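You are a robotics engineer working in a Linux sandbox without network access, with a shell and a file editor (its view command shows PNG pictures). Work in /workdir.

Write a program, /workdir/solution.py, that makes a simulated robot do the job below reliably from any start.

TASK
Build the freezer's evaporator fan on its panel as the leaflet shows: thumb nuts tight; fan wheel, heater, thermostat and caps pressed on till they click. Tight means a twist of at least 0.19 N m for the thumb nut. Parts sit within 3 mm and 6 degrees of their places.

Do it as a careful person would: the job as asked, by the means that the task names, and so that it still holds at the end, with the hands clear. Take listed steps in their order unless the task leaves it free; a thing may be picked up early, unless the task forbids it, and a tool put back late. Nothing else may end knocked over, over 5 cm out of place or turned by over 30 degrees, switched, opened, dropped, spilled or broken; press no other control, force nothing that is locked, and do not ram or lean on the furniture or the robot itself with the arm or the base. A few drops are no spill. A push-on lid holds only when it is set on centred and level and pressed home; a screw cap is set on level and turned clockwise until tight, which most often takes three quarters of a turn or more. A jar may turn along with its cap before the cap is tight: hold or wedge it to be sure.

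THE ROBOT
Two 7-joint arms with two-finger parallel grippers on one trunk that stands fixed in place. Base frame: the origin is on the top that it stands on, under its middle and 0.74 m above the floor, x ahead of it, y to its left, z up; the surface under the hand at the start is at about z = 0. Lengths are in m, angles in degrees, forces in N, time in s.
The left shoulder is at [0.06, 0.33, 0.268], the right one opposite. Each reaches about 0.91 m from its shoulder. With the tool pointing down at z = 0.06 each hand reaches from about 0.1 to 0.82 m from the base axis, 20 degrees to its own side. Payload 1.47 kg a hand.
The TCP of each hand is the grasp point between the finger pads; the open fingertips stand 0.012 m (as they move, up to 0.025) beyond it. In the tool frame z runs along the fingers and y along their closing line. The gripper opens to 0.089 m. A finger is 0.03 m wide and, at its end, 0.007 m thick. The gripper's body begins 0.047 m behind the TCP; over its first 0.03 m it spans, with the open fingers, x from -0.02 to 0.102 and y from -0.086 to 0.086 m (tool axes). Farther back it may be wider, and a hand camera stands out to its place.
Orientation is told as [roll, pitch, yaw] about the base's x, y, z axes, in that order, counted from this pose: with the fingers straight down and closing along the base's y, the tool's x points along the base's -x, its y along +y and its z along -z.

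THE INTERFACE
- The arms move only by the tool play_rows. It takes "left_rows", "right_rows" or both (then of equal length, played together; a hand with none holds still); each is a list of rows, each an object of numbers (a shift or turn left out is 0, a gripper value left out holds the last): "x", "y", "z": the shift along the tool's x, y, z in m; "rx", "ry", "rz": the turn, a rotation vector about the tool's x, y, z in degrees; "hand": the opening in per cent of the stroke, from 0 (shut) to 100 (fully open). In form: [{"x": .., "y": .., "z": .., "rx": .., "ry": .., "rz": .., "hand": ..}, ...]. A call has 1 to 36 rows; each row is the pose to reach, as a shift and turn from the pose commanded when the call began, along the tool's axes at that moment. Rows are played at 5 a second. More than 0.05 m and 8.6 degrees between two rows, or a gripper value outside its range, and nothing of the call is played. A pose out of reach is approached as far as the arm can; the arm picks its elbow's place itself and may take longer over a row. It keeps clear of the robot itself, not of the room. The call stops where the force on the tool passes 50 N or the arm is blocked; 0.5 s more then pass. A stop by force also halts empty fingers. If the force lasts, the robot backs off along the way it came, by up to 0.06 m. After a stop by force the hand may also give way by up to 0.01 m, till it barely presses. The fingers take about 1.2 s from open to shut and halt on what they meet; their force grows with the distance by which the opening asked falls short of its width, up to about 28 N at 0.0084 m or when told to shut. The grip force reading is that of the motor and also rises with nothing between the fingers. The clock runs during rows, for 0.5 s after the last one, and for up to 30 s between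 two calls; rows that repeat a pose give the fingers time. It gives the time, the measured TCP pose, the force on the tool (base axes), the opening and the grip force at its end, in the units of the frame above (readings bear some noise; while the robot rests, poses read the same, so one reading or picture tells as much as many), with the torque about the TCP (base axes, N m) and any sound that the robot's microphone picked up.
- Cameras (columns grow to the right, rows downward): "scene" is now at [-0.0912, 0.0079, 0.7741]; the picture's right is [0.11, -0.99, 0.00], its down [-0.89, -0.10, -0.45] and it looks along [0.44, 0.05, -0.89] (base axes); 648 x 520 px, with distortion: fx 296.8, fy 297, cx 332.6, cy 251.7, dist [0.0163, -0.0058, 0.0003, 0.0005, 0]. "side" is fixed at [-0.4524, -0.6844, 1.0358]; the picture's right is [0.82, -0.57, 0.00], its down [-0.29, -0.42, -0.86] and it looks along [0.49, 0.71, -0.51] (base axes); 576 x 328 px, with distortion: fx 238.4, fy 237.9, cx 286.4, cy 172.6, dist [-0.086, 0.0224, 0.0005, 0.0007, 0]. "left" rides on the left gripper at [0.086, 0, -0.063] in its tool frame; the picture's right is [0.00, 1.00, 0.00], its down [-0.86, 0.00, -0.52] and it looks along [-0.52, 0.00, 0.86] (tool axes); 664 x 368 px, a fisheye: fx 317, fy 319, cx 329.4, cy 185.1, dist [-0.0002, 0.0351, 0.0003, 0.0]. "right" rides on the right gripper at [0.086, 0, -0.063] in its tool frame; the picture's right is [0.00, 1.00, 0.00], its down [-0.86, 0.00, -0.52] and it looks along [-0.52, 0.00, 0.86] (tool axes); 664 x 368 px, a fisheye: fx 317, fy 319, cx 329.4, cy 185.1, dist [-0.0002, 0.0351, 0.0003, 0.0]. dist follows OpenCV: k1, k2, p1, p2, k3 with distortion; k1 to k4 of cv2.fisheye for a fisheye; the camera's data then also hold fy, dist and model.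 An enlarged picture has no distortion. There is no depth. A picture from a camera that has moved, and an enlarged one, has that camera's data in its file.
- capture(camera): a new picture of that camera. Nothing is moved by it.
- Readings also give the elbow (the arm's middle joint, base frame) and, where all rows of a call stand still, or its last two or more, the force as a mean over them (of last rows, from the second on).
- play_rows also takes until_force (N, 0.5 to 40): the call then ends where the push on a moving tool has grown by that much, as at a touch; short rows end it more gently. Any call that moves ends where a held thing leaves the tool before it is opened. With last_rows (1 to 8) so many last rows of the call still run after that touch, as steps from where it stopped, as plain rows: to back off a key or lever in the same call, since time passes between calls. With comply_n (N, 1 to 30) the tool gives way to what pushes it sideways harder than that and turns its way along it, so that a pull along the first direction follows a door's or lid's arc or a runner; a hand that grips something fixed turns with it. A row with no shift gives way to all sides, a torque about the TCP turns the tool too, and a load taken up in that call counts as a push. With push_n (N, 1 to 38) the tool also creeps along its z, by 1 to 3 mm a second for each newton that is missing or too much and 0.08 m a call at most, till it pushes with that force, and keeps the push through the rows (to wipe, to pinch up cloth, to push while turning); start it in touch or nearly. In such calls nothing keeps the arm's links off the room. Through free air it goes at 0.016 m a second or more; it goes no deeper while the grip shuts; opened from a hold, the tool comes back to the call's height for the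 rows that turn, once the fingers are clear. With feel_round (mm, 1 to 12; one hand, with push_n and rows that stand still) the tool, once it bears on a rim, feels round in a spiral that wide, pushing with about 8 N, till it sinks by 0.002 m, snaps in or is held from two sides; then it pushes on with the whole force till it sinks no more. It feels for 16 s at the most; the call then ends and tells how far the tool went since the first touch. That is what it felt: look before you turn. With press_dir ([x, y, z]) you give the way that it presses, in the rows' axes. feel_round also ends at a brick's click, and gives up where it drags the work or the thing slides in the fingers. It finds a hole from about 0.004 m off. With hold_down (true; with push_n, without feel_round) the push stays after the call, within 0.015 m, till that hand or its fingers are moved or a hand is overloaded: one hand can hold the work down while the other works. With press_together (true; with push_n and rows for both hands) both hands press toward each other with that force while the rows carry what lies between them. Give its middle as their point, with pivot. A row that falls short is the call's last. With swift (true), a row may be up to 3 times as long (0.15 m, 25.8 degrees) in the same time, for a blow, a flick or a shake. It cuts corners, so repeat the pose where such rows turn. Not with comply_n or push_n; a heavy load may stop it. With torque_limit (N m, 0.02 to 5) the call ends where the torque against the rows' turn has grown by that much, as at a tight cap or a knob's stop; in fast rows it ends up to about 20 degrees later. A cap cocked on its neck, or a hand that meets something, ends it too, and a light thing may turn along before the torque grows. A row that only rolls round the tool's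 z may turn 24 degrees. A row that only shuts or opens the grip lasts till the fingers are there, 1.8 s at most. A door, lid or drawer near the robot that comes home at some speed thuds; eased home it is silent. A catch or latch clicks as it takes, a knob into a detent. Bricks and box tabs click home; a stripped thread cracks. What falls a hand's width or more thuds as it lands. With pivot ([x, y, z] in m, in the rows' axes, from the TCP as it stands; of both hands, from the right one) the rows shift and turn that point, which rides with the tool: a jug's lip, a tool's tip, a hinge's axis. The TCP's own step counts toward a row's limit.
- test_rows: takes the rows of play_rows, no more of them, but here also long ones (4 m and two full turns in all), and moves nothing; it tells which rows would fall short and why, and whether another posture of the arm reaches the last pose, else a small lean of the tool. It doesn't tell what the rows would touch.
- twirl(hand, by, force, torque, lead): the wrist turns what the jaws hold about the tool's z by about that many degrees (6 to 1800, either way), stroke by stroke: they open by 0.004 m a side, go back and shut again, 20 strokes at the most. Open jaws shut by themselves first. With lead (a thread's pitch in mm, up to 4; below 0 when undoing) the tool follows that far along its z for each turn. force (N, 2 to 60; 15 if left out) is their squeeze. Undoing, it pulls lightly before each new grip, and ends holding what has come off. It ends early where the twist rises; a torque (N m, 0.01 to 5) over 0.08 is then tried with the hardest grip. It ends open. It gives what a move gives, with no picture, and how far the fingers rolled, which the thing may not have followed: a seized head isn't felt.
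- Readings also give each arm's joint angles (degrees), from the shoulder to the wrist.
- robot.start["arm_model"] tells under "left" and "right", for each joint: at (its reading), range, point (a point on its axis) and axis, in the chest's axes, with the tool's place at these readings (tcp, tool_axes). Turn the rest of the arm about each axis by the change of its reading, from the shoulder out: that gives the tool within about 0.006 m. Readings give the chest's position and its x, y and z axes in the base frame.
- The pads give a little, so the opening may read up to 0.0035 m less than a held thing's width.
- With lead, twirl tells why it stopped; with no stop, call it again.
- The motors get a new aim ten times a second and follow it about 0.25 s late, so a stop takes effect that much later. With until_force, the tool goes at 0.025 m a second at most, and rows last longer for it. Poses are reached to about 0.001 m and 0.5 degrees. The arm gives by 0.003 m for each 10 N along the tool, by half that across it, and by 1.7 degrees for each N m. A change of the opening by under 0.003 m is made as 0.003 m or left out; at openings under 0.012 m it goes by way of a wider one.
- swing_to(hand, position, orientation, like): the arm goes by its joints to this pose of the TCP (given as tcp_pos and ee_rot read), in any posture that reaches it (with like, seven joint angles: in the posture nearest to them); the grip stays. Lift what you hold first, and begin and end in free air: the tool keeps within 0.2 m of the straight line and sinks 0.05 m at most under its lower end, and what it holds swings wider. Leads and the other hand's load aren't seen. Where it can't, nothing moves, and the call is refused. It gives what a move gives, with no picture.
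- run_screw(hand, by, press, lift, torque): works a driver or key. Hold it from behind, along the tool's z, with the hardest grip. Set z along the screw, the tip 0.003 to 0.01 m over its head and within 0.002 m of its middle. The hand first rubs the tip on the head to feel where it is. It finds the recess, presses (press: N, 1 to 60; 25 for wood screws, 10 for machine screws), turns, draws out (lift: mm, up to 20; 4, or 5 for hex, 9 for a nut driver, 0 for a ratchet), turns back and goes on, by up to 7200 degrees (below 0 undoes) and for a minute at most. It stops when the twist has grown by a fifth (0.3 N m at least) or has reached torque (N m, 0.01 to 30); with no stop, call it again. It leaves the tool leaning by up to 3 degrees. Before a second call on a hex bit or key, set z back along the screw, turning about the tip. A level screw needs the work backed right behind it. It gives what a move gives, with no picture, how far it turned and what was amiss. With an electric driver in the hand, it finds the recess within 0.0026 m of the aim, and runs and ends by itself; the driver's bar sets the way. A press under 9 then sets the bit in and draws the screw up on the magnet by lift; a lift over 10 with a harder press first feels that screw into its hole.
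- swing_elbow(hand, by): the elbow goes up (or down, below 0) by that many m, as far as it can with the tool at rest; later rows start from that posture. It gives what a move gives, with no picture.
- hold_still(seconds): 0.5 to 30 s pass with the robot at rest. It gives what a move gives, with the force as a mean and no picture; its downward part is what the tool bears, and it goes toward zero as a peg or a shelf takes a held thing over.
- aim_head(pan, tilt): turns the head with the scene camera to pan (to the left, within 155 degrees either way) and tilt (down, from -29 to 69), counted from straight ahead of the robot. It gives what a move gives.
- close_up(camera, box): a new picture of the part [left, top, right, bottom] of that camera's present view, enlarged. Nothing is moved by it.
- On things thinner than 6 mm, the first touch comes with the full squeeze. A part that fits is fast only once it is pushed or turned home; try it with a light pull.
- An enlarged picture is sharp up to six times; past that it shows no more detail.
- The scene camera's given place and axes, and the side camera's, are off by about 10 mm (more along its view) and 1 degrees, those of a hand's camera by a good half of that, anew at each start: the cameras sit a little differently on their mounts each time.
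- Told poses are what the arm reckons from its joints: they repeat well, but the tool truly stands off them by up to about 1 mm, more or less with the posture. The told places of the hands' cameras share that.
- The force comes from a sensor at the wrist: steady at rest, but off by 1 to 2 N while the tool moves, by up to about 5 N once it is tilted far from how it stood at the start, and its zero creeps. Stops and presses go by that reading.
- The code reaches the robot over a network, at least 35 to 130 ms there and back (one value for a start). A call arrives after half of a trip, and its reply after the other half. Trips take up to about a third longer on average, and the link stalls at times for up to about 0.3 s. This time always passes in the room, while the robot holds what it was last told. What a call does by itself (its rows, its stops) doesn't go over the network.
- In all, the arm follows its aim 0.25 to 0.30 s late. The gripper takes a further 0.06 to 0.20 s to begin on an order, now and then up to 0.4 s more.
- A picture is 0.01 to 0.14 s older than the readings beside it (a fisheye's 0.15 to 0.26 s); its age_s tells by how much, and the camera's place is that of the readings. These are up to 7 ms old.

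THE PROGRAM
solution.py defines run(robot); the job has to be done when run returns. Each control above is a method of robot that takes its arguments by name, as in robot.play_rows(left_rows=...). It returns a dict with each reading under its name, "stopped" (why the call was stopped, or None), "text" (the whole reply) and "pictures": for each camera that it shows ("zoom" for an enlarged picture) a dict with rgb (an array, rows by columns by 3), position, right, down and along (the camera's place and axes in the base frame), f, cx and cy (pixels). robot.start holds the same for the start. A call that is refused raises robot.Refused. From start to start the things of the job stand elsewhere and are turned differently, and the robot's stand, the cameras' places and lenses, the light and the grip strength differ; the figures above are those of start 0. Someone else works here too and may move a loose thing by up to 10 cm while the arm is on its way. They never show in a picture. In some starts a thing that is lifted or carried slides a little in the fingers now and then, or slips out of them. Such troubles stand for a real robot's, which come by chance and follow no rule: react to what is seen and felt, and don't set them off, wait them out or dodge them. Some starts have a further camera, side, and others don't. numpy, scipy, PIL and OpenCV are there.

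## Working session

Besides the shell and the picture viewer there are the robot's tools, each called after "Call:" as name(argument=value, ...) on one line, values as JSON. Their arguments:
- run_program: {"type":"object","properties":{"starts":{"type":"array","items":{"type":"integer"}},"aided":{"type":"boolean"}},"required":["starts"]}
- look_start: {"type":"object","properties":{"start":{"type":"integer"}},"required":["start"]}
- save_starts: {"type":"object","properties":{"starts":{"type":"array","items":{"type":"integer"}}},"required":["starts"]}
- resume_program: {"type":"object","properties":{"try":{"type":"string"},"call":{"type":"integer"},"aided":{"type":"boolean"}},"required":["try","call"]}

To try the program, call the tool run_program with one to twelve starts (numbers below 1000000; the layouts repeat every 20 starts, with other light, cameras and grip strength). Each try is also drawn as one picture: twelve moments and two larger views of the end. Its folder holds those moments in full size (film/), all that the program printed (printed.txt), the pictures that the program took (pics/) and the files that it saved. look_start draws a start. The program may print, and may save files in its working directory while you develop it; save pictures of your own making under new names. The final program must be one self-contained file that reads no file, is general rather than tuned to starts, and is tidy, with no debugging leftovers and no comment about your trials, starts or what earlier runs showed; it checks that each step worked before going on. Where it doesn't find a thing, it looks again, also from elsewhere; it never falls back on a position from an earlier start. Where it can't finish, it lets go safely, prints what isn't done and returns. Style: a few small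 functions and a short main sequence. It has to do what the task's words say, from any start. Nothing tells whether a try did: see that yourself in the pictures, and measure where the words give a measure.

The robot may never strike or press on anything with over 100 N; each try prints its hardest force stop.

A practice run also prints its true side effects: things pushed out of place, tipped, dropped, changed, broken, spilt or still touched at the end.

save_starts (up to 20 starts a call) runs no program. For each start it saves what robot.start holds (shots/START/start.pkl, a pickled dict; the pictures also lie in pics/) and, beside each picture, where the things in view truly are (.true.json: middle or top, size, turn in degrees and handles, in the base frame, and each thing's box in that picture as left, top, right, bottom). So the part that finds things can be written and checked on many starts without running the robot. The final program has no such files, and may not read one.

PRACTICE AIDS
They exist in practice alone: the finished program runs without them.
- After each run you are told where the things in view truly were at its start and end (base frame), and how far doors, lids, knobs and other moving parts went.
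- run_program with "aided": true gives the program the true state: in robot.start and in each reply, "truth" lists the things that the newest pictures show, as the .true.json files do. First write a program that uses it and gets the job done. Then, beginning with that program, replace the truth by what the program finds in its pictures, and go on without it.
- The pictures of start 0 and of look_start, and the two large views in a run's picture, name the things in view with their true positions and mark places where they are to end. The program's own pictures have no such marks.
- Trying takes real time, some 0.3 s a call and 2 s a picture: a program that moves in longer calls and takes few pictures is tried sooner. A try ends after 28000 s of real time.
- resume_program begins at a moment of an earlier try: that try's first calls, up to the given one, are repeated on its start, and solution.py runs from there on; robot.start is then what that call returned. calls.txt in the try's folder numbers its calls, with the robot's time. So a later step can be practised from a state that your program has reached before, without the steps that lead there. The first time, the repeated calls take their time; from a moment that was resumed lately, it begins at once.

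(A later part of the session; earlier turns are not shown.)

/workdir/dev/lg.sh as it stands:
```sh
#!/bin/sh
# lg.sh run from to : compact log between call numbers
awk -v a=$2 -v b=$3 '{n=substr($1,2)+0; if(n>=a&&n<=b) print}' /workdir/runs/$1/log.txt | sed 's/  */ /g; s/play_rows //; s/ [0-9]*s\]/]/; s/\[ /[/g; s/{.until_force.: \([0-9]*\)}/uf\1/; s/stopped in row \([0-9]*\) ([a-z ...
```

Call:
run_program(starts=[22,27,28,31,13,14,15,16,17,18,19,21])

```text
start 22: the program ran to its end; ended at 1467 s after 740 calls; force stops 0; side effects: none; picture: runs/029_start22/film.png
truly, at the start (base frame, m): fan panel middle [0.232, 0.028, 0.073], turned -170.0 degrees; motor bush middle [0.363, 0.401, 0.011], turned -101.0 degrees; motor bush middle [0.352, 0.344, 0.011], turned -101.0 degrees; fan motor middle [0.37, 0.255, 0.053], turned -101.0 degrees; long spacer middle [0.423, 0.392, 0.032], turned -101.0 degrees; long spacer middle [0.412, 0.338, 0.032], turned -101.0 degrees; motor strap middle [0.233, 0.306, 0.009], turned -101.0 degrees; fan guard middle [0.426, -0.24, 0.012], turned -90.0 degrees; red grommet middle [0.294, -0.334, 0.01], turned -153.0 degrees; red grommet middle [0.319, -0.397, 0.01], turned -119.0 degrees; red grommet middle [0.374, -0.338, 0.01], turned -23.0 degrees; red grommet middle [0.279, -0.389, 0.01], turned -7.0 degrees; thumb nut middle [0.306, 0.409, 0.011], turned -101.0 degrees; thumb nut middle [0.251, 0.42, 0.011], turned -101.0 degrees; evaporator fan wheel middle [0.27, -0.214, 0.019], turned -90.0 degrees; push cap middle [0.293, 0.325, 0.014], turned -101.0 degrees
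truly, at the end (base frame, m): fan panel middle [0.232, 0.028, 0.073], turned -170.0 degrees; motor bush middle [0.286, 0.039, 0.061], turned 170.0 degrees; motor bush middle [0.286, 0.038, 0.019], turned -115.0 degrees; fan motor middle [0.289, 0.025, 0.063], turned -168.0 degrees; long spacer middle [0.241, 0.03, 0.04], turned -171.0 degrees; long spacer middle [0.331, 0.047, 0.04], turned 140.0 degrees; motor strap middle [0.286, 0.038, 0.073], turned -170.0 degrees; fan guard middle [0.426, -0.24, 0.012], turned -90.0 degrees; red grommet middle [0.284, -0.33, 0.011], turned -118.0 degrees; red grommet middle [0.361, -0.013, 0.122], turned -32.0 degrees; red grommet middle [0.337, 0.113, 0.122], turned 73.0 degrees; red grommet middle [0.421, -0.001, 0.007], turned 166.0 degrees; thumb nut middle [0.331, 0.046, 0.084], turned 11.0 degrees; thumb nut middle [0.241, 0.03, 0.084], turned -137.0 degrees; evaporator fan wheel middle [0.286, 0.039, 0.108], turned -79.0 degrees; push cap middle [0.292, 0.326, 0.014], turned -101.0 degrees
[256] thumb nut: things no longer lie as they did
[262] thumb nut: the part is not where it was
[509] grommet: the part has shifted too far in the fingers
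[533] grommet: the part is not on its seat
[646] grommet: the part is not on its seat
[663] grommet: the part is not on its seat
[675] grommet: the part is not where it was
[739] Stopped: no grommet was found. Not put on: grommet, grommet, guard, cap, cap, cap, cap

start 27: the program ran to its end; ended at 389 s after 173 calls; force stops 0; side effects: none; picture: runs/029_start27/film.png
truly, at the start (base frame, m): fan panel middle [0.337, 0.034, 0.073], turned -169.0 degrees; motor bush middle [0.322, 0.446, 0.011], turned -83.0 degrees; motor bush middle [0.329, 0.388, 0.011], turned -83.0 degrees; fan motor middle [0.373, 0.308, 0.053], turned -83.0 degrees; long spacer middle [0.381, 0.455, 0.032], turned -83.0 degrees; long spacer middle [0.388, 0.4, 0.032], turned -83.0 degrees; motor strap middle [0.227, 0.315, 0.009], turned -83.0 degrees; fan guard middle [0.426, -0.24, 0.012], turned -90.0 degrees; red grommet middle [0.402, -0.336, 0.01], turned -91.0 degrees; red grommet middle [0.407, -0.139, 0.006], turned 94.0 degrees; red grommet middle [0.278, -0.397, 0.01], turned 128.0 degrees; red grommet middle [0.261, -0.305, 0.01], turned 8.0 degrees; thumb nut middle [0.265, 0.435, 0.011], turned -83.0 degrees; thumb nut middle [0.209, 0.429, 0.011], turned -83.0 degrees; evaporator fan wheel middle [0.27, -0.214, 0.019], turned -90.0 degrees; push cap middle [0.278, 0.351, 0.014], turned -83.0 degrees
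truly, at the end (base frame, m): fan panel middle [0.337, 0.034, 0.073], turned -169.0 degrees; motor bush middle [0.321, 0.446, 0.011], turned -83.0 degrees; motor bush middle [0.392, 0.044, 0.019], turned -92.0 degrees; fan motor middle [0.376, 0.305, 0.059], turned -85.0 degrees; long spacer middle [0.346, 0.035, 0.04], turned -163.0 degrees; long spacer middle [0.437, 0.053, 0.04], turned -173.0 degrees; motor strap middle [0.226, 0.315, 0.009], turned -83.0 degrees; fan guard middle [0.426, -0.24, 0.012], turned -90.0 degrees; red grommet middle [0.402, -0.336, 0.01], turned -91.0 degrees; red grommet middle [0.407, -0.139, 0.006], turned 94.0 degrees; red grommet middle [0.278, -0.397, 0.01], turned 128.0 degrees; red grommet middle [0.261, -0.305, 0.01], turned 8.0 degrees; thumb nut middle [0.264, 0.436, 0.011], turned -83.0 degrees; thumb nut middle [0.209, 0.429, 0.011], turned -83.0 degrees; evaporator fan wheel middle [0.27, -0.214, 0.019], turned -90.0 degrees; push cap middle [0.277, 0.352, 0.014], turned -83.0 degrees
[137] motor: the part slipped out of the fingers
[146] motor: the part is not on its seat
[172] Stopped: no motor was found. Not put on: motor, bush, strap, thumb nut, thumb nut, fan wheel, thermostat, heater, grommet, grommet, grommet, grommet, guard, cap, cap, cap, cap

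start 28: the program ran to its end; ended at 1423 s after 745 calls; force stops 0; side effects: none; picture: runs/029_start28/film.png
truly, at the start (base frame, m): fan panel middle [0.368, 0.026, 0.073], turned -95.0 degrees; motor bush middle [0.388, 0.453, 0.011], turned -99.0 degrees; motor bush middle [0.379, 0.395, 0.011], turned -99.0 degrees; fan motor middle [0.4, 0.306, 0.053], turned -99.0 degrees; long spacer middle [0.447, 0.446, 0.032], turned -99.0 degrees; long spacer middle [0.439, 0.391, 0.032], turned -99.0 degrees; motor strap middle [0.261, 0.352, 0.009], turned -99.0 degrees; fan guard middle [0.426, -0.24, 0.012], turned -90.0 degrees; red grommet middle [0.286, -0.291, 0.01], turned -95.0 degrees; red grommet middle [0.283, -0.393, 0.01], turned -123.0 degrees; red grommet middle [0.248, -0.305, 0.01], turned -117.0 degrees; red grommet middle [0.271, -0.341, 0.01], turned -90.0 degrees; thumb nut middle [0.33, 0.458, 0.011], turned -99.0 degrees; thumb nut middle [0.274, 0.467, 0.011], turned -99.0 degrees; evaporator fan wheel middle [0.27, -0.214, 0.019], turned -90.0 degrees; push cap middle [0.32, 0.374, 0.014], turned -99.0 degrees
truly, at the end (base frame, m): fan panel middle [0.368, 0.027, 0.073], turned -95.0 degrees; motor bush middle [0.374, 0.081, 0.061], turned -114.0 degrees; motor bush middle [0.374, 0.082, 0.019], turned 106.0 degrees; fan motor middle [0.387, 0.08, 0.063], turned -95.0 degrees; long spacer middle [0.369, 0.035, 0.04], turned -164.0 degrees; long spacer middle [0.378, 0.127, 0.04], turned -105.0 degrees; motor strap middle [0.374, 0.081, 0.073], turned 85.0 degrees; fan guard middle [0.374, 0.081, 0.136], turned -5.0 degrees; red grommet middle [0.444, 0.139, 0.122], turned 117.0 degrees; red grommet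 middle [0.431, 0.012, 0.122], turned -38.0 degrees; red grommet middle [0.304, 0.024, 0.122], turned -157.0 degrees; red grommet middle [0.316, 0.151, 0.122], turned -143.0 degrees; thumb nut middle [0.378, 0.127, 0.084], turned 152.0 degrees; thumb nut middle [0.369, 0.035, 0.084], turned 177.0 degrees; evaporator fan wheel middle [0.373, 0.081, 0.108], turned -5.0 degrees; push cap middle [0.443, 0.139, 0.142], turned -123.0 degrees
[324] fan wheel: the part is not where it was
[744] The fan is built.

start 31: the program ran to its end; ended at 1501 s after 761 calls; force stops 0; side effects: none; picture: runs/029_start31/film.png
truly, at the start (base frame, m): fan panel middle [0.24, 0.032, 0.073], turned -34.0 degrees; motor bush middle [0.318, 0.442, 0.011], turned -83.0 degrees; motor bush middle [0.325, 0.384, 0.011], turned -83.0 degrees; fan motor middle [0.369, 0.304, 0.053], turned -83.0 degrees; long spacer middle [0.377, 0.451, 0.032], turned -83.0 degrees; long spacer middle [0.384, 0.396, 0.032], turned -83.0 degrees; motor strap middle [0.223, 0.311, 0.009], turned -83.0 degrees; fan guard middle [0.426, -0.24, 0.012], turned -90.0 degrees; red grommet middle [0.311, -0.298, 0.01], turned -90.0 degrees; red grommet middle [0.422, -0.337, 0.01], turned 38.0 degrees; red grommet middle [0.259, -0.399, 0.01], turned -41.0 degrees; red grommet middle [0.251, -0.294, 0.01], turned 154.0 degrees; thumb nut middle [0.26, 0.432, 0.011], turned -83.0 degrees; thumb nut middle [0.205, 0.425, 0.011], turned -83.0 degrees; evaporator fan wheel middle [0.27, -0.214, 0.019], turned -90.0 degrees; push cap middle [0.274, 0.348, 0.014], turned -83.0 degrees
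truly, at the end (base frame, m): fan panel middle [0.241, 0.032, 0.073], turned -34.0 degrees; motor bush middle [0.195, 0.063, 0.061], turned 134.0 degrees; motor bush middle [0.195, 0.063, 0.019], turned -136.0 degrees; fan motor middle [0.203, 0.075, 0.063], turned -34.0 degrees; long spacer middle [0.233, 0.037, 0.04], turned -177.0 degrees; long spacer middle [0.157, 0.088, 0.04], turned 164.0 degrees; motor strap middle [0.195, 0.062, 0.073], turned -34.0 degrees; fan guard middle [0.196, 0.062, 0.136], turned 56.0 degrees; red grommet middle [0.177, 0.151, 0.122], turned -18.0 degrees; red grommet middle [0.106, 0.044, 0.122], turned -170.0 degrees; red grommet middle [0.283, 0.08, 0.122], turned 77.0 degrees; red grommet middle [0.213, -0.026, 0.122], turned -59.0 degrees; thumb nut middle [0.156, 0.088, 0.084], turned -124.0 degrees; thumb nut middle [0.233, 0.037, 0.084], turned 30.0 degrees; evaporator fan wheel middle [0.195, 0.063, 0.108], turned -33.0 degrees; push cap middle [0.177, 0.151, 0.142], turned -97.0 degrees
[216] thumb nut: things no longer lie as they did
[760] The fan is built.

start 13: the program ran to its end; ended at 1518 s after 808 calls; force stops 0; side effects: none; picture: runs/029_start13/film.png
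truly, at the start (base frame, m): fan panel middle [0.346, 0.053, 0.073], turned 178.0 degrees; motor bush middle [0.332, 0.443, 0.011], turned -82.0 degrees; motor bush middle [0.339, 0.385, 0.011], turned -82.0 degrees; fan motor middle [0.384, 0.305, 0.053], turned -82.0 degrees; long spacer middle [0.391, 0.453, 0.032], turned -82.0 degrees; long spacer middle [0.398, 0.398, 0.032], turned -82.0 degrees; motor strap middle [0.238, 0.311, 0.009], turned -82.0 degrees; fan guard middle [0.426, -0.24, 0.012], turned -90.0 degrees; red grommet middle [0.311, -0.298, 0.01], turned -90.0 degrees; red grommet middle [0.269, -0.128, 0.006], turned -89.0 degrees; red grommet middle [0.271, -0.298, 0.01], turned -90.0 degrees; red grommet middle [0.271, -0.341, 0.01], turned -90.0 degrees; thumb nut middle [0.275, 0.432, 0.011], turned -82.0 degrees; thumb nut middle [0.219, 0.425, 0.011], turned -82.0 degrees; evaporator fan wheel middle [0.257, -0.214, 0.019], turned -94.0 degrees; push cap middle [0.289, 0.348, 0.014], turned -82.0 degrees
truly, at the end (base frame, m): fan panel middle [0.346, 0.052, 0.073], turned 178.0 degrees; motor bush middle [0.402, 0.051, 0.061], turned -154.0 degrees; motor bush middle [0.401, 0.051, 0.019], turned -62.0 degrees; fan motor middle [0.402, 0.038, 0.063], turned 179.0 degrees; long spacer middle [0.356, 0.052, 0.04], turned -175.0 degrees; long spacer middle [0.447, 0.049, 0.04], turned 176.0 degrees; motor strap middle [0.402, 0.05, 0.073], turned 178.0 degrees; fan guard middle [0.401, 0.051, 0.136], turned -92.0 degrees; red grommet middle [0.336, -0.011, 0.122], turned 151.0 degrees; thumb nut middle [0.355, 0.052, 0.084], turned 62.0 degrees; thumb nut middle [0.447, 0.049, 0.084], turned 4.0 degrees; evaporator fan wheel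 middle [0.402, 0.052, 0.108], turned -91.0 degrees; push cap middle [0.463, -0.015, 0.142], turned 105.0 degrees; push cap middle [0.339, 0.117, 0.142], turned 15.0 degrees; push cap middle [0.335, -0.011, 0.142], turned -105.0 degrees; push cap middle [0.467, 0.112, 0.142], turned 175.0 degrees
[382] thermostat: the panel is not where it was
[412] thermostat: the panel is not where it was
[807] The fan is built.

start 14: the program ran to its end; ended at 1491 s after 787 calls; force stops 0; side effects: none; picture: runs/029_start14/film.png
truly, at the start (base frame, m): fan panel middle [0.25, 0.065, 0.073], turned 178.0 degrees; motor bush middle [0.359, 0.415, 0.011], turned -89.0 degrees; motor bush middle [0.361, 0.357, 0.011], turned -89.0 degrees; fan motor middle [0.397, 0.273, 0.053], turned -89.0 degrees; long spacer middle [0.419, 0.419, 0.032], turned -89.0 degrees; long spacer middle [0.42, 0.364, 0.032], turned -89.0 degrees; motor strap middle [0.252, 0.294, 0.009], turned -89.0 degrees; fan guard middle [0.426, -0.24, 0.012], turned -90.0 degrees; red grommet middle [0.251, -0.307, 0.01], turned -66.0 degrees; red grommet middle [0.36, -0.119, 0.006], turned -148.0 degrees; red grommet middle [0.238, -0.347, 0.01], turned 108.0 degrees; red grommet middle [0.408, -0.139, 0.006], turned 63.0 degrees; thumb nut middle [0.301, 0.411, 0.011], turned -89.0 degrees; thumb nut middle [0.245, 0.409, 0.011], turned -89.0 degrees; evaporator fan wheel middle [0.27, -0.214, 0.019], turned -90.0 degrees; push cap middle [0.306, 0.326, 0.014], turned -89.0 degrees
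truly, at the end (base frame, m): fan panel middle [0.25, 0.065, 0.073], turned 178.0 degrees; motor bush middle [0.305, 0.065, 0.061], turned 160.0 degrees; motor bush middle [0.306, 0.065, 0.019], turned -69.0 degrees; fan motor middle [0.305, 0.051, 0.063], turned 179.0 degrees; long spacer middle [0.259, 0.065, 0.04], turned 179.0 degrees; long spacer middle [0.351, 0.062, 0.04], turned -155.0 degrees; motor strap middle [0.305, 0.064, 0.073], turned 178.0 degrees; fan guard middle [0.305, 0.064, 0.136], turned -92.0 degrees; red grommet middle [0.371, 0.126, 0.122], turned 61.0 degrees; red grommet middle [0.239, 0.002, 0.122], turned -104.0 degrees; red grommet middle [0.368, -0.002, 0.122], turned -104.0 degrees; red grommet middle [0.243, 0.13, 0.122], turned 95.0 degrees; thumb nut middle [0.351, 0.063, 0.084], turned 118.0 degrees; thumb nut middle [0.259, 0.065, 0.084], turned -124.0 degrees; evaporator fan wheel middle [0.306, 0.065, 0.108], turned -91.0 degrees; push cap middle [0.367, -0.002, 0.142], turned -70.0 degrees
[446] grommet: the fingers missed the part
[468] grommet: the part is not on its seat
[786] The fan is built.

start 15: the program ran to its end; ended at 1414 s after 750 calls; force stops 0; side effects: none; picture: runs/029_start15/film.png
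truly, at the start (base frame, m): fan panel middle [0.286, -0.011, 0.073], turned 169.0 degrees; motor bush middle [0.367, 0.448, 0.011], turned -99.0 degrees; motor bush middle [0.359, 0.39, 0.011], turned -99.0 degrees; fan motor middle [0.38, 0.301, 0.053], turned -99.0 degrees; long spacer middle [0.427, 0.441, 0.032], turned -99.0 degrees; long spacer middle [0.419, 0.386, 0.032], turned -99.0 degrees; motor strap middle [0.241, 0.347, 0.009], turned -99.0 degrees; fan guard middle [0.426, -0.24, 0.012], turned -90.0 degrees; red grommet middle [0.314, -0.378, 0.01], turned -92.0 degrees; red grommet middle [0.412, -0.35, 0.01], turned 9.0 degrees; red grommet middle [0.271, -0.298, 0.01], turned -90.0 degrees; red grommet middle [0.271, -0.341, 0.01], turned -90.0 degrees; thumb nut middle [0.31, 0.453, 0.011], turned -99.0 degrees; thumb nut middle [0.254, 0.462, 0.011], turned -99.0 degrees; evaporator fan wheel middle [0.27, -0.214, 0.019], turned -90.0 degrees; push cap middle [0.3, 0.369, 0.014], turned -99.0 degrees
truly, at the end (base frame, m): fan panel middle [0.287, -0.011, 0.073], turned 169.0 degrees; motor bush middle [0.342, -0.02, 0.061], turned 152.0 degrees; motor bush middle [0.341, -0.02, 0.019], turned -170.0 degrees; fan motor middle [0.339, -0.034, 0.063], turned 170.0 degrees; long spacer middle [0.296, -0.012, 0.04], turned 161.0 degrees; long spacer middle [0.386, -0.029, 0.04], turned 161.0 degrees; motor strap middle [0.341, -0.021, 0.073], turned 169.0 degrees; fan guard middle [0.34, -0.021, 0.136], turned -11.0 degrees; red grommet middle [0.266, -0.072, 0.122], turned 122.0 degrees; red grommet middle [0.415, 0.03, 0.122], turned 62.0 degrees; red grommet middle [0.392, -0.095, 0.122], turned -3.0 degrees; red grommet middle [0.29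, 0.054, 0.122], turned 149.0 degrees; thumb nut middle [0.386, -0.029, 0.084], turned -156.0 degrees; thumb nut middle [0.295, -0.012, 0.084], turned 116.0 degrees; evaporator fan wheel middle [0.342, -0.02, 0.108], turned -100.0 degrees; push cap middle [0.392, -0.096, 0.142], turned 151.0 degrees
[470] grommet: the fingers missed the part
[749] The fan is built.

start 16: the program ran to its end; ended at 1547 s after 870 calls; force stops 0; side effects: none; picture: runs/029_start16/film.png
truly, at the start (base frame, m): fan panel middle [0.314, 0.035, 0.073], turned -177.0 degrees; motor bush middle [0.334, 0.409, 0.011], turned -77.0 degrees; motor bush middle [0.346, 0.352, 0.011], turned -77.0 degrees; fan motor middle [0.398, 0.277, 0.053], turned -77.0 degrees; long spacer middle [0.392, 0.424, 0.032], turned -77.0 degrees; long spacer middle [0.404, 0.37, 0.032], turned -77.0 degrees; motor strap middle [0.252, 0.27, 0.009], turned -77.0 degrees; fan guard middle [0.426, -0.24, 0.012], turned -90.0 degrees; red grommet middle [0.415, -0.335, 0.01], turned 175.0 degrees; red grommet middle [0.357, -0.346, 0.01], turned 57.0 degrees; red grommet middle [0.299, -0.375, 0.01], turned 116.0 degrees; red grommet middle [0.25, -0.349, 0.01], turned 30.0 degrees; thumb nut middle [0.278, 0.393, 0.011], turned -77.0 degrees; thumb nut middle [0.223, 0.381, 0.011], turned -77.0 degrees; evaporator fan wheel middle [0.27, -0.214, 0.019], turned -90.0 degrees; push cap middle [0.299, 0.311, 0.014], turned -77.0 degrees
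truly, at the end (base frame, m): fan panel middle [0.314, 0.035, 0.073], turned -177.0 degrees; motor bush middle [0.369, 0.039, 0.061], turned 156.0 degrees; motor bush middle [0.369, 0.039, 0.019], turned -64.0 degrees; fan motor middle [0.37, 0.025, 0.063], turned -176.0 degrees; long spacer middle [0.323, 0.035, 0.04], turned 169.0 degrees; long spacer middle [0.414, 0.041, 0.04], turned -30.0 degrees; motor strap middle [0.369, 0.038, 0.073], turned -177.0 degrees; fan guard middle [0.368, 0.038, 0.136], turned -87.0 degrees; red grommet middle [0.428, 0.106, 0.122], turned -158.0 degrees; red grommet middle [0.309, -0.029, 0.122], turned -41.0 degrees; red grommet middle [0.301, 0.098, 0.122], turned -49.0 degrees; red grommet middle [0.437, -0.022, 0.122], turned 175.0 degrees; thumb nut middle [0.415, 0.041, 0.084], turned 130.0 degrees; thumb nut middle [0.323, 0.036, 0.084], turned 95.0 degrees; evaporator fan wheel middle [0.369, 0.039, 0.108], turned -86.0 degrees; push cap middle [0.436, -0.022, 0.142], turned -74.0 degrees
[403] thermostat: the panel is not where it was
[433] thermostat: the panel is not where it was
[463] thermostat: the panel is not where it was
[502] thermostat: the panel is not where it was
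[636] grommet: the fingers missed the part
[869] The fan is built.

start 17: the program ran to its end; ended at 1510 s after 780 calls; force stops 0; side effects: none; picture: runs/029_start17/film.png
truly, at the start (base frame, m): fan panel middle [0.27, 0.07, 0.073], turned -152.0 degrees; motor bush middle [0.341, 0.488, 0.011], turned -89.0 degrees; motor bush middle [0.342, 0.43, 0.011], turned -89.0 degrees; fan motor middle [0.377, 0.346, 0.053], turned -89.0 degrees; long spacer middle [0.401, 0.491, 0.032], turned -89.0 degrees; long spacer middle [0.402, 0.436, 0.032], turned -89.0 degrees; motor strap middle [0.233, 0.368, 0.009], turned -89.0 degrees; fan guard middle [0.426, -0.19, 0.012], turned -90.0 degrees; red grommet middle [0.365, -0.301, 0.01], turned -1.0 degrees; red grommet middle [0.33, -0.246, 0.01], turned -76.0 degrees; red grommet middle [0.271, -0.248, 0.01], turned -90.0 degrees; red grommet middle [0.281, -0.278, 0.01], turned 87.0 degrees; thumb nut middle [0.283, 0.484, 0.011], turned -89.0 degrees; thumb nut middle [0.227, 0.483, 0.011], turned -89.0 degrees; evaporator fan wheel middle [0.27, -0.164, 0.019], turned -90.0 degrees; push cap middle [0.288, 0.399, 0.014], turned -89.0 degrees
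truly, at the end (base frame, m): fan panel middle [0.27, 0.07, 0.073], turned -152.0 degrees; motor bush middle [0.32, 0.096, 0.061], turned -172.0 degrees; motor bush middle [0.32, 0.096, 0.019], turned -83.0 degrees; fan motor middle [0.326, 0.084, 0.063], turned -153.0 degrees; long spacer middle [0.278, 0.074, 0.04], turned -153.0 degrees; long spacer middle [0.36, 0.116, 0.04], turned -152.0 degrees; motor strap middle [0.32, 0.095, 0.073], turned -152.0 degrees; fan guard middle [0.319, 0.095, 0.136], turned -62.0 degrees; red grommet middle [0.292, 0.009, 0.122], turned 18.0 degrees; thumb nut middle [0.36, 0.116, 0.084], turned -23.0 degrees; thumb nut middle [0.278, 0.074, 0.084], turned -92.0 degrees; evaporator fan wheel middle [0.32, 0.096, 0.108], turned -152.0 degrees; push cap middle [0.405, 0.068, 0.142], turned -163.0 degrees; push cap middle [0.233, 0.122, 0.142], turned -62.0 degrees; push cap middle [0.292, 0.009, 0.142], turned 88.0 degrees; push cap middle [0.346, 0.181, 0.142], turned 157.0 degrees
[227] thumb nut: things no longer lie as they did
[348] fan wheel: the fingers did not get to the part
[779] The fan is built.

start 18: the program ran to its end; ended at 1412 s after 660 calls; force stops 0; side effects: none; picture: runs/029_start18/film.png
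truly, at the start (base frame, m): fan panel middle [0.238, 0.031, 0.073], turned 152.0 degrees; motor bush middle [0.351, 0.425, 0.011], turned -96.0 degrees; motor bush middle [0.345, 0.367, 0.011], turned -96.0 degrees; fan motor middle [0.371, 0.279, 0.053], turned -96.0 degrees; long spacer middle [0.411, 0.421, 0.032], turned -96.0 degrees; long spacer middle [0.406, 0.366, 0.032], turned -96.0 degrees; motor strap middle [0.23, 0.318, 0.009], turned -96.0 degrees; fan guard middle [0.426, -0.24, 0.012], turned -90.0 degrees; red grommet middle [0.306, -0.313, 0.01], turned -134.0 degrees; red grommet middle [0.234, -0.318, 0.01], turned -23.0 degrees; red grommet middle [0.271, -0.298, 0.01], turned -90.0 degrees; red grommet middle [0.335, -0.35, 0.01], turned -128.0 degrees; thumb nut middle [0.293, 0.427, 0.011], turned -96.0 degrees; thumb nut middle [0.237, 0.433, 0.011], turned -96.0 degrees; evaporator fan wheel middle [0.27, -0.214, 0.019], turned -90.0 degrees; push cap middle [0.288, 0.342, 0.014], turned -96.0 degrees
truly, at the end (base frame, m): fan panel middle [0.238, 0.03, 0.073], turned 152.0 degrees; motor bush middle [0.286, 0.006, 0.061], turned 126.0 degrees; motor bush middle [0.286, 0.005, 0.019], turned -144.0 degrees; fan motor middle [0.28, -0.007, 0.063], turned 152.0 degrees; long spacer middle [0.246, 0.026, 0.04], turned 146.0 degrees; long spacer middle [0.327, -0.017, 0.04], turned -124.0 degrees; motor strap middle [0.287, 0.004, 0.073], turned 152.0 degrees; fan guard middle [0.426, -0.24, 0.012], turned -90.0 degrees; red grommet middle [0.306, -0.313, 0.01], turned -134.0 degrees; red grommet middle [0.234, -0.318, 0.01], turned -23.0 degrees; red grommet middle [0.271, -0.298, 0.01], turned -90.0 degrees; red grommet middle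 [0.335, -0.35, 0.01], turned -128.0 degrees; thumb nut middle [0.246, 0.026, 0.084], turned 95.0 degrees; thumb nut middle [0.327, -0.017, 0.084], turned 29.0 degrees; evaporator fan wheel middle [0.286, 0.005, 0.108], turned -118.0 degrees; push cap middle [0.287, 0.343, 0.014], turned -96.0 degrees
[392] thermostat: the panel is not where it was
[432] thermostat: the panel is not where it was
[472] thermostat: the panel is not where it was
[512] thermostat: the panel is not where it was
[532] thermostat: the part is not where it was
[560] thermostat: the panel is not where it was
[600] thermostat: the panel is not where it was
[640] thermostat: the panel is not where it was
[654] Stopped: the thermostat could not be put on. Not put on: thermostat, heater, grommet, grommet, grommet, grommet, guard, cap, cap, cap, cap

start 19: the program ran to its end; ended at 1419 s after 739 calls; force stops 0; side effects: none; picture: runs/029_start19/film.png
truly, at the start (base frame, m): fan panel middle [0.276, 0.163, 0.073], turned 169.0 degrees; motor bush middle [0.332, 0.557, 0.011], turned -85.0 degrees; motor bush middle [0.337, 0.5, 0.011], turned -85.0 degrees; fan motor middle [0.378, 0.418, 0.053], turned -85.0 degrees; long spacer middle [0.392, 0.564, 0.032], turned -85.0 degrees; long spacer middle [0.397, 0.51, 0.032], turned -85.0 degrees; motor strap middle [0.233, 0.43, 0.009], turned -85.0 degrees; fan guard middle [0.426, -0.14, 0.012], turned -90.0 degrees; red grommet middle [0.314, -0.232, 0.01], turned -27.0 degrees; red grommet middle [0.307, -0.272, 0.01], turned -16.0 degrees; red grommet middle [0.241, -0.197, 0.01], turned -5.0 degrees; red grommet middle [0.372, -0.029, 0.006], turned 93.0 degrees; thumb nut middle [0.275, 0.549, 0.011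], turned -85.0 degrees; thumb nut middle [0.219, 0.545, 0.011], turned -85.0 degrees; evaporator fan wheel middle [0.27, -0.114, 0.019], turned -90.0 degrees; push cap middle [0.285, 0.465, 0.014], turned -85.0 degrees
truly, at the end (base frame, m): fan panel middle [0.276, 0.163, 0.073], turned 169.0 degrees; motor bush middle [0.33, 0.151, 0.061], turned -161.0 degrees; motor bush middle [0.33, 0.151, 0.019], turned -149.0 degrees; fan motor middle [0.328, 0.137, 0.063], turned 169.0 degrees; long spacer middle [0.285, 0.161, 0.04], turned 156.0 degrees; long spacer middle [0.375, 0.143, 0.04], turned 164.0 degrees; motor strap middle [0.33, 0.152, 0.073], turned 169.0 degrees; fan guard middle [0.426, -0.139, 0.012], turned -90.0 degrees; red grommet middle [0.405, 0.202, 0.122], turned 87.0 degrees; red grommet middle [0.38, 0.077, 0.122], turned -128.0 degrees; red grommet middle [0.28, 0.228, 0.122], turned 46.0 degrees; red grommet middle [0.737, -0.091, 0.007], turned -154.0 degrees; thumb nut middle [0.375, 0.143, 0.084], turned 146.0 degrees; thumb nut middle [0.285, 0.161, 0.084], turned 114.0 degrees; evaporator fan wheel middle [0.331, 0.151, 0.108], turned -101.0 degrees; push cap middle [0.284, 0.465, 0.014], turned -85.0 degrees
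[231] thumb nut: the part slipped out of the fingers
[235] thumb nut: things no longer lie as they did
[238] thumb nut: things no longer lie as they did
[290] thumb nut: things no longer lie as they did
[448] thermostat: the panel is not where it was
[694] grommet: the part has shifted too far in the fingers
[712] grommet: the part slipped out of the fingers
[738] Stopped: no grommet was found. Not put on: grommet, guard, cap, cap, cap, cap

start 21: the program ran to its end; ended at 1475 s after 749 calls; force stops 0; side effects: none; picture: runs/029_start21/film.png
truly, at the start (base frame, m): fan panel middle [0.266, 0.055, 0.073], turned 13.0 degrees; motor bush middle [0.375, 0.446, 0.011], turned -90.0 degrees; motor bush middle [0.375, 0.388, 0.011], turned -90.0 degrees; fan motor middle [0.41, 0.303, 0.053], turned -90.0 degrees; long spacer middle [0.435, 0.449, 0.032], turned -90.0 degrees; long spacer middle [0.435, 0.394, 0.032], turned -90.0 degrees; motor strap middle [0.266, 0.327, 0.009], turned -90.0 degrees; fan guard middle [0.426, -0.24, 0.012], turned -90.0 degrees; red grommet middle [0.31, -0.384, 0.01], turned 134.0 degrees; red grommet middle [0.334, -0.336, 0.01], turned 144.0 degrees; red grommet middle [0.259, -0.298, 0.01], turned -132.0 degrees; red grommet middle [0.307, -0.3, 0.01], turned -101.0 degrees; thumb nut middle [0.317, 0.443, 0.011], turned -90.0 degrees; thumb nut middle [0.261, 0.442, 0.011], turned -90.0 degrees; evaporator fan wheel middle [0.27, -0.214, 0.019], turned -90.0 degrees; push cap middle [0.32, 0.358, 0.014], turned -90.0 degrees
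truly, at the end (base frame, m): fan panel middle [0.265, 0.055, 0.073], turned 13.0 degrees; motor bush middle [0.212, 0.043, 0.061], turned 34.0 degrees; motor bush middle [0.213, 0.043, 0.019], turned 85.0 degrees; fan motor middle [0.209, 0.057, 0.063], turned 13.0 degrees; long spacer middle [0.257, 0.053, 0.04], turned 163.0 degrees; long spacer middle [0.167, 0.032, 0.04], turned 104.0 degrees; motor strap middle [0.212, 0.043, 0.073], turned 13.0 degrees; fan guard middle [0.212, 0.043, 0.136], turned 13.0 degrees; red grommet middle [0.259, 0.12, 0.122], turned -74.0 degrees; red grommet middle [0.289, -0.005, 0.122], turned 106.0 degrees; red grommet middle [0.164, -0.034, 0.122], turned 170.0 degrees; red grommet middle [0.134, 0.09, 0.122], turned 74.0 degrees; thumb nut middle [0.167, 0.032, 0.084], turned 47.0 degrees; thumb nut middle [0.257, 0.053, 0.084], turned -13.0 degrees; evaporator fan wheel middle [0.212, 0.043, 0.108], turned 13.0 degrees; push cap middle [0.135, 0.09, 0.142], turned 63.0 degrees
[230] thumb nut: the part is not where it was
[386] thermostat: the fingers missed the part
[748] The fan is built.
```

```bash
cd /workdir; dev/lg.sh 029_start19 224 245 150; echo ...;  dev/lg.sh 029_start19 672 716 150
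```

```text
[224] [274. 549.6 244.8] [0.1, -0.1, -84.4] F [-0.1, -0.4, 0.1] gap 34.6 
[225] [274.1 549.1 71. ] [0.0, 0.0, -83.4] F [0.0, -0.4, 0.3] gap 34.6 
[226] fit thumb nut 0.99/281 [274.63 548.99 3.52 0.05 -0.04 34.95] d [0.68 -0.38 0.46 0.06 -0.02 -1.45]
[227] uf6 [274.5 549.3 31.3] [-0.1, -0.1, -84.9] F [-0.4, -0.4, 0.6] gap 34.6 
[228] [274.5 549.3 31.3] [0.0, -0.1, -84.9] F [-0.3, -0.6, 0.6] gap 25.5 
[229] fit thumb nut 1.00/296 [274.64 549.19 3.67 0.19 0.12 35.02] d [0.01 0.2 0.15 0.08 0.19 0.07]
[230] uf9 [275. 549.2 51.5] [-0.1, 0.0, -84.9] F [0.0, -0.3, -0.1] gap 25.5 
[231] [274.3 549.2 242.3] [0.1, 0.1, -84.9] F [-0.2, -0.5, 0.2] gap 0.0 heard: thud r6 the held thing left the tool
[231] PRINT thumb nut: the part slipped out of the fingers
[232] NEW thumb nut 1.00/47 [218.2 544.6 3.7] [253. 198. 68.] 92.0
[233] swing_to [218.2 544.4 245.1] [0.1, 0.2, -173.0] F [0.1, -0.5, 0.1] gap 0.0 [-52 -43 -1 150 0 73 -46]
[235] NEW thumb nut 1.00/47 [218.3 544.9 3.8] [228. 178. 60.] 87.0
[235] PRINT thumb nut: things no longer lie as they did
[236] swing_to [218.3 544.6 245.2] [0.1, 0.2, -177.4] F [-0.1, -0.4, 0.4] gap 0.0 [-52 -43 -1 150 0 73 -50]
[238] NEW thumb nut 1.00/53 [295.6 550.9 3.8] [184. 142. 44.] 83.0
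[238] PRINT thumb nut: things no longer lie as they did
[239] swing_to [296.1 550.6 244.7] [-0.2, -0.1, -85.5] F [-0.4, -0.5, -0.2] gap 0.0 [-43 -30 0 142 0 68 52]
[242] [295.9 550.9 245.1] [-0.1, -0.1, -85.5] F [-0.2, -0.4, 0.0] gap 35.0 
[243] [295.9 550.6 70.9] [-0.1, 0.0, -83.5] F [-0.3, -0.5, 0.1] gap 35.0 
[244] fit thumb nut 1.00/280 [296.34 550.31 3.31 0.06 -0.04 35.61] d [0.43 -0.25 -0.13 0.07 -0.02 -1.07]
[245] uf6 [296.7 550.4 30.9] [-0.1, -0.1, -84.5] F [-0.4, -0.6, 0.2] gap 35.0 
...
[672] fit grommet 0.68/237 [256.42 100.56 217.57 -0.78 1.04 -121.19] d [0.72 -0.32 -1.21 0.52 1.15 0.01]
[673] fit P 0.79/367 [330.72 151.64 -0.35 -0.12 -0.03 168.49] d [-0.16 -0.22 0.2 -0.13 0.09 -0. ]
[674] [260.3 97.7 198.1] [0.6, 0.7, -31.9] F [0.4, -0.4, 0.4] gap 14.8 
[675] fit grommet 0.66/238 [257.21 100.29 170.43 -0.21 0.3 -121.7 ] d [2.07 -1.21 -2.5 -0.03 0.31 0. ]
[676] fit P 0.77/308 [330.26 151.5 -0.51 -0.02 0.06 168.37] d [-0.45 -0.15 -0.16 -0.05 0.07 -0.12]
[677] uf6 [260.6 97.5 174.1] [0.6, 0.7, -31.9] F [0.5, -0.3, 0.3] gap 14.8 
[678] fit grommet 0.68/237 [257.5 100.08 146.43 -0.3 0.28 -121.69] d [2.48 -1.47 -2.92 -0.05 0.05 0. ]
[679] fit P 0.75/253 [330.56 151.68 -0.61 -0.04 0.07 168.34] d [0.29 0.18 -0.1 -0.01 -0.01 -0.02]
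[680] uf6 [260.1 97.8 170.8] [0.6, 0.7, -31.8] F [0.3, -0.2, 0.3] gap 14.8 
[681] uf6 [260.1 98.1 165.6] [0.7, 0.2, -31.8] F [-1.0, 0.9, 1.6] gap 15.6 
[682] uf6 [260.6 97.6 143.6] [0.7, 0.2, -31.8] F [0.8, -0.1, 0.5] gap 14.8 
[683] uf6 [260.6 97.5 140. ] [0.7, 0.3, -31.8] F [-0.2, -0.9, 3.0] gap 14.8 
[684] fit grommet 0.91/175 [254.04 102.15 115.92 -1.12 3.03 -121.54] d [-1.13 0.69 0.72 1.77 2.09 0.03]
[685] [263.6 96. 170.5] [0.1, -2.3, -32.1] F [-0.1, -0.1, 0.4] gap 14.8 
[686] fit grommet 0.24/258 [254.89 101.98 149.41 0.34 -0.62 -121.87] d [-0.37 0.53 0.57 -0.15 -0.62 0.01]
[687] fit grommet 0.92/157 [256.33 100.87 144.36 3.11 -5.53 -121.79] d [1.07 -0.58 -4.49 -2.58 -4.57 0. ]
[688] fit P 0.76/255 [330.59 151.57 -0.3 -0. -0.08 168.44] d [0.03 -0.11 0.31 0.11 0.01 0.09]
[689] uf6 [265.9 94.6 169.3] [0.2, 3.1, -31.8] F [-2.0, 1.4, 1.3] gap 14.8 
[690] uf6 [266.5 94.6 165.5] [0.2, 3.1, -31.8] F [-1.4, 0.2, 4.0] gap 14.8 
[691] uf6 [267.7 93.4 152.5] [0.1, 2.9, -31.9] F [0.4, -0.3, 0.2] gap 14.4 r7 TOUCH
[692] fit grommet 0.03/266 [255.92 100.83 131.45 -0.2 0.48 -121.69] d [-0.12 -0.06 1.17 0.24 0.38 0. ]
[693] fit grommet 0.38/269 [252.43 102.2 139.95 1.26 -3.39 -121.64] d [-3.61 1.31 9.66 -1.96 -2.22 0.02]
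[694] [267.2 93.1 152.5] [0.2, 2.8, -31.9] F [2.2, -0.3, 0.3] gap 14.4 
[694] HEIGHT grommet 14.62
[694] PRINT grommet: the part has shifted too far in the fingers
[695] [266.4 93.6 244.3] [0.1, 2.8, -31.9] F [0.3, -0.2, 0.3] gap 14.4 
[696] swing_to [368.6 -15.7 244.9] [-0.1, 3.0, 105.0] F [0.4, -0.2, 0.0] gap 14.4 [20 -6 25 119 0 67 121]
[698] [368.4 -15.5 47.2] [-0.2, 2.9, 105.1] F [0.5, -0.5, 0.4] gap 14.4 
[699] fit grommet 0.25/323 [372.79 -28.46 24.08 1.11 -0.1 15.32] d [0.86 0.44 -0.91 1.02 0.29 0. ]
[700] fit grommet 0.40/283 [373.79 -36.07 36.87 -0.9 -0.14 15.31] d [1.86 -7.17 11.88 -0.95 -0.02 -0.01]
[701] [368.3 -15.8 47.1] [-0.1, 2.9, 105.1] F [0.5, -0.3, 0.2] gap 14.4 
[702] [368.2 -15.4 245.4] [0.0, 2.9, 104.8] F [0.4, -0.5, 0.1] gap 14.4 
[704] [368.1 -15.4 245.1] [0.0, 2.9, 104.8] F [0.4, -0.5, 0.3] gap 24.3 heard: thud, thud
[705] swing_to [254.8 101. 245.5] [0.0, 0.1, -31.5] F [0.4, -0.3, 0.1] gap 24.3 [32 0 33 114 0 66 -83]
[707] fit P 0.76/361 [330.66 151.86 -0.8 0.01 -0.04 168.49] d [-0.08 0.12 1.04 0.09 0.09 0.08]
[708] [254.9 101.5 196.3] [-0.1, 0.1, -31.6] F [0.5, -0.3, 0.5] gap 24.3 
[709] uf5 [255.1 101.6 167. ] [0.0, 0.1, -31.6] F [0.4, -0.3, 0.4] gap 24.3 
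[710] fit P 0.75/266 [330.56 151.76 -0. -0.08 -0.11 168.4 ] d [-0.11 -0.1 0.8 0.04 -0.06 -0.08]
[711] fit grommet 0.10/226 [255.28 101.52 117.83 0.52 0.71 -31.6 ] d [0.4 -0.28 1.97 0.62 0.6 0. ]
[711] fit grommet 0.33/267 [249.47 101.1 148.35 -13.54 -18.07 -30.34] d [-5.41 -0.7 17.49 -7.58 -19.52 3. ]
[711] SEATED grommet none
[712] [255.2 101.7 167.2] [0.0, 0.1, -31.6] F [0.6, 0.0, 0.4] gap 7.2 
[712] PRINT grommet: the part slipped out of the fingers
[713] [255.2 101. 245.1] [0.0, 0.1, -31.7] F [0.5, -0.3, 0.2] gap 7.2 
[714] swing_to [329.8 -230.6 244.9] [-0.1, 0.2, -90.0] F [0.6, -0.2, 0.3] gap 7.2 [21 -38 0 147 0 71 -70]
[716] swing_to [330.2 -109.9 245.2] [0.0, -0.2, -89.7] F [0.2, -0.2, 0.3] gap 7.2 [40 -24 0 138 0 67 -51]
```

```bash
cd /workdir; dev/lg.sh 029_start27 128 140 150; echo ...;  dev/lg.sh 029_start22 494 536 150
```

```text
[130] [359.3 305.2 245.3] [-0.1, 0.0, 96.3] F [-0.3, -0.7, 0.4] gap 13.6 
[131] [358.9 306.2 125.1] [-0.1, 0.0, 96.3] F [-0.1, -0.6, 0.6] gap 13.6 
[132] fit motor 0.70/697 [359.27 306.64 6.52 -0.03 0.08 -83.81] d [0.12 0.52 -0.35 0.05 0.03 -0.19]
[133] uf6 [359.2 306.9 84.9] [-0.1, 0.0, 96.3] F [-0.1, -0.6, 0.3] gap 13.6 
[134] [359.3 306.9 85. ] [-0.2, 0.0, 96.3] F [0.3, -0.7, 0.5] gap 4.8 
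[135] fit motor 0.77/484 [359.11 306.29 6.66 -0.27 0.05 -83.74] d [-0.16 -0.35 0.14 -0.18 0.12 0.07]
[136] uf9 [359.2 306.3 104.9] [0.0, 0.0, 96.3] F [-0.2, -0.6, -3.5] gap 4.8 
[137] [358.4 306.6 244.9] [-0.3, 0.1, 96.3] F [-0.5, -0.5, 0.3] gap 0.0 r5 the held thing left the tool
[137] PRINT motor: the part slipped out of the fingers
[139] [358.3 306.6 244.9] [-0.3, 0.1, 96.3] F [-0.3, -0.8, 0.5] gap 14.0 
[140] swing_to [391.2 44.2 245.4] [0.0, 0.2, -169.5] F [-0.2, -0.5, 0.3] gap 14.0 [35 -7 5 122 0 65 51]
...
[494] [297.8 -335.9 245.2] [-0.1, 0.1, 165.0] F [-0.2, 0.2, -0.2] gap 14.8 
[495] swing_to [341.2 114.6 245.7] [0.6, 1.8, -134.4] F [0.0, 0.3, -0.8] gap 14.8 [61 9 -3 104 -1 66 13]
[497] fit grommet 0.76/204 [337.65 110.41 217.75 0.06 -1.86 60.59] d [-0.41 -0.42 -0.96 1.06 -1.4 0.01]
[498] fit P 0.80/350 [286.4 37.62 0.1 0.08 0.05 -169.42] d [0.24 0.28 0.24 0.06 -0.06 0.02]
[499] [339.3 113.9 197.7] [0.4, 0.3, -134.4] F [0.0, 0.4, -0.5] gap 14.8 
[500] fit grommet 0.72/205 [335.78 109.84 170.51 -0.3 -0.75 60.6 ] d [-1.99 -2.29 -2.76 0.1 -0.46 0. ]
[501] fit P 0.83/366 [286.23 38.13 -0.16 0.11 0.13 -169.46] d [-0.17 0.51 -0.26 0.06 -0.01 -0.04]
[502] uf6 [338.7 113.4 173.8] [0.1, -0.1, -134.4] F [0.0, 0.2, -0.4] gap 14.8 
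[503] fit grommet 0.69/205 [334.96 109.3 146.65 -0.4 -0.24 60.6 ] d [-2.61 -2.88 -3.35 -0.25 -0.12 0. ]
[504] fit P 0.83/350 [286.03 37.75 -0.14 0.05 0.05 -169.48] d [-0.2 -0.38 0.02 -0.06 0.03 -0.02]
[505] uf6 [338.7 113.9 171.4] [-0.3, -0.4, -134.4] F [0.2, -0.3, 2.1] gap 14.8 
[506] uf6 [338.2 113.8 165.2] [-0.3, -0.4, -134.4] F [0.2, 0.4, 1.3] gap 14.8 r8 the held thing the tool
[507] fit grommet 0.23/214 [335.68 110.64 139.88 0.22 -1.14 60.6 ] d [-1.2 -1.96 -1.53 0.87 -0.94 -0.01]
[508] fit grommet 0.32/161 [336.89 111.92 141.42 3.66 -13.23 60.25] d [0.01 -0.68 0.01 9.53 -9.24 -0.08]
[509] [338.2 113.8 165.2] [-0.3, -0.4, -134.4] F [0.0, 0.2, 0.2] gap 14.8 
[509] HEIGHT grommet 25.47
[509] PRINT grommet: the part has shifted too far in the fingers
[510] [337.9 113.4 245.2] [-0.3, -0.4, -134.4] F [0.2, 0.3, -0.3] gap 14.8 
[511] swing_to [295.3 -335. 245.1] [-0.5, -0.1, 164.9] F [0.1, 0.1, -0.2] gap 14.8 [-1 -50 0 154 0 77 14]
[513] [294.6 -334.2 53.4] [-0.5, -0.1, 165.0] F [0.0, 0.0, -0.2] gap 14.8 
[514] fit grommet 0.17/211 [293.19 -333.51 29.73 0.1 -0.54 0. ] d [0.14 0.08 0.12 -0.03 -0.37 -0. ]
[515] fit grommet 0.38/173 [292.62 -333.91 19.73 -2.94 -11.27 -0.07] d [-0.43 -0.32 -9.87 -3.07 -11.11 -0.09]
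[516] [294.6 -334.2 53.3] [-0.6, -0.1, 165.0] F [0.0, 0.0, -0.2] gap 14.8 
[517] [295.3 -334.6 245.2] [-0.4, -0.3, 165.1] F [0.1, 0.2, -0.4] gap 14.8 
[519] [295.2 -334.6 244.9] [-0.4, -0.3, 165.1] F [0.1, 0.2, -0.3] gap 25.2 heard: thud
[520] swing_to [338.3 111.6 245.8] [0.0, 0.2, -129.5] F [0.2, 0.6, -0.2] gap 25.2 [56 9 2 103 0 68 8]
[522] fit P 0.77/413 [286.38 37.77 0.07 0.06 0.04 -169.48] d [0.21 0.29 0.21 0.06 -0.05 0.01]
[523] [336.9 113. 197. ] [0.0, 0.2, -129.5] F [0.1, 0.2, -0.2] gap 25.2 
[524] uf5 [337.5 112.1 168.4] [0.0, 0.2, -129.5] F [0.3, 0.4, -0.3] gap 25.2 
[525] fit P 0.83/351 [286. 37.86 0.12 0.05 0.03 -169.49] d [-0.38 0.1 0.04 -0.01 0. -0.01]
[526] fit grommet 0.30/256 [337.42 113.14 120.12 0.96 0.71 -129.49] d [0.23 0.73 3.95 0.82 -0.42 0. ]
[526] fit grommet 0.38/271 [337.99 112.41 125.64 -12.62 14.02 -129.04] d [0.8 0. -5.54 -1.83 4.7 0. ]
[526] SEATED grommet none
[527] [337.5 112.2 168.6] [0.0, 0.2, -129.5] F [0.3, 0.5, -0.3] gap 8.4 
[528] uf6 [336.6 112.4 164.9] [0.0, 0.2, -129.5] F [-0.1, 0.1, -0.3] gap 8.4 
[529] uf14 [337.3 112.6 147.8] [0.0, 0.2, -129.5] F [-0.3, 0.2, -0.1] gap 8.4 
[530] [337.2 112.6 171.1] [0.0, 0.2, -129.5] F [-0.3, -0.4, -0.2] gap 8.4 
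[531] [337.3 112.7 171. ] [0.0, 0.2, -129.5] F [-0.2, -0.4, -0.2] gap 22.4 
[532] fit P 0.82/370 [286.22 37.92 0.09 0.03 0.02 -169.49] d [0.22 0.05 -0.02 -0.01 0.01 0.01]
[533] fit grommet 0.26/252 [337.25 112.52 119.3 -2.59 0.51 -129.47] d [-0.19 0.02 3.17 -0.53 2.07 0. ]
[533] fit grommet 0.40/258 [336.65 113.58 120.38 -11.83 18.01 -128.56] d [-0.78 1.09 -10.75 1.36 5.48 0. ]
[533] SEATED grommet none
[533] PRINT grommet: the part is not on its seat
[534] [336.9 112.5 245.5] [0.0, 0.3, -129.5] F [0.1, 0.5, -0.1] gap 22.4 
[535] swing_to [412.7 -330.3 436.8] [0.3, 50.2, -179.9] F [-2.7, -0.7, -2.0] gap 22.4 [0 -60 0 150 0 40 0]
[536] swing_to [433. -319.6 529.3] [-74.1, 37.0, 115.2] F [-3.2, -1.2, -2.4] gap 22.4 [0 -60 0 150 49 20 1]
```

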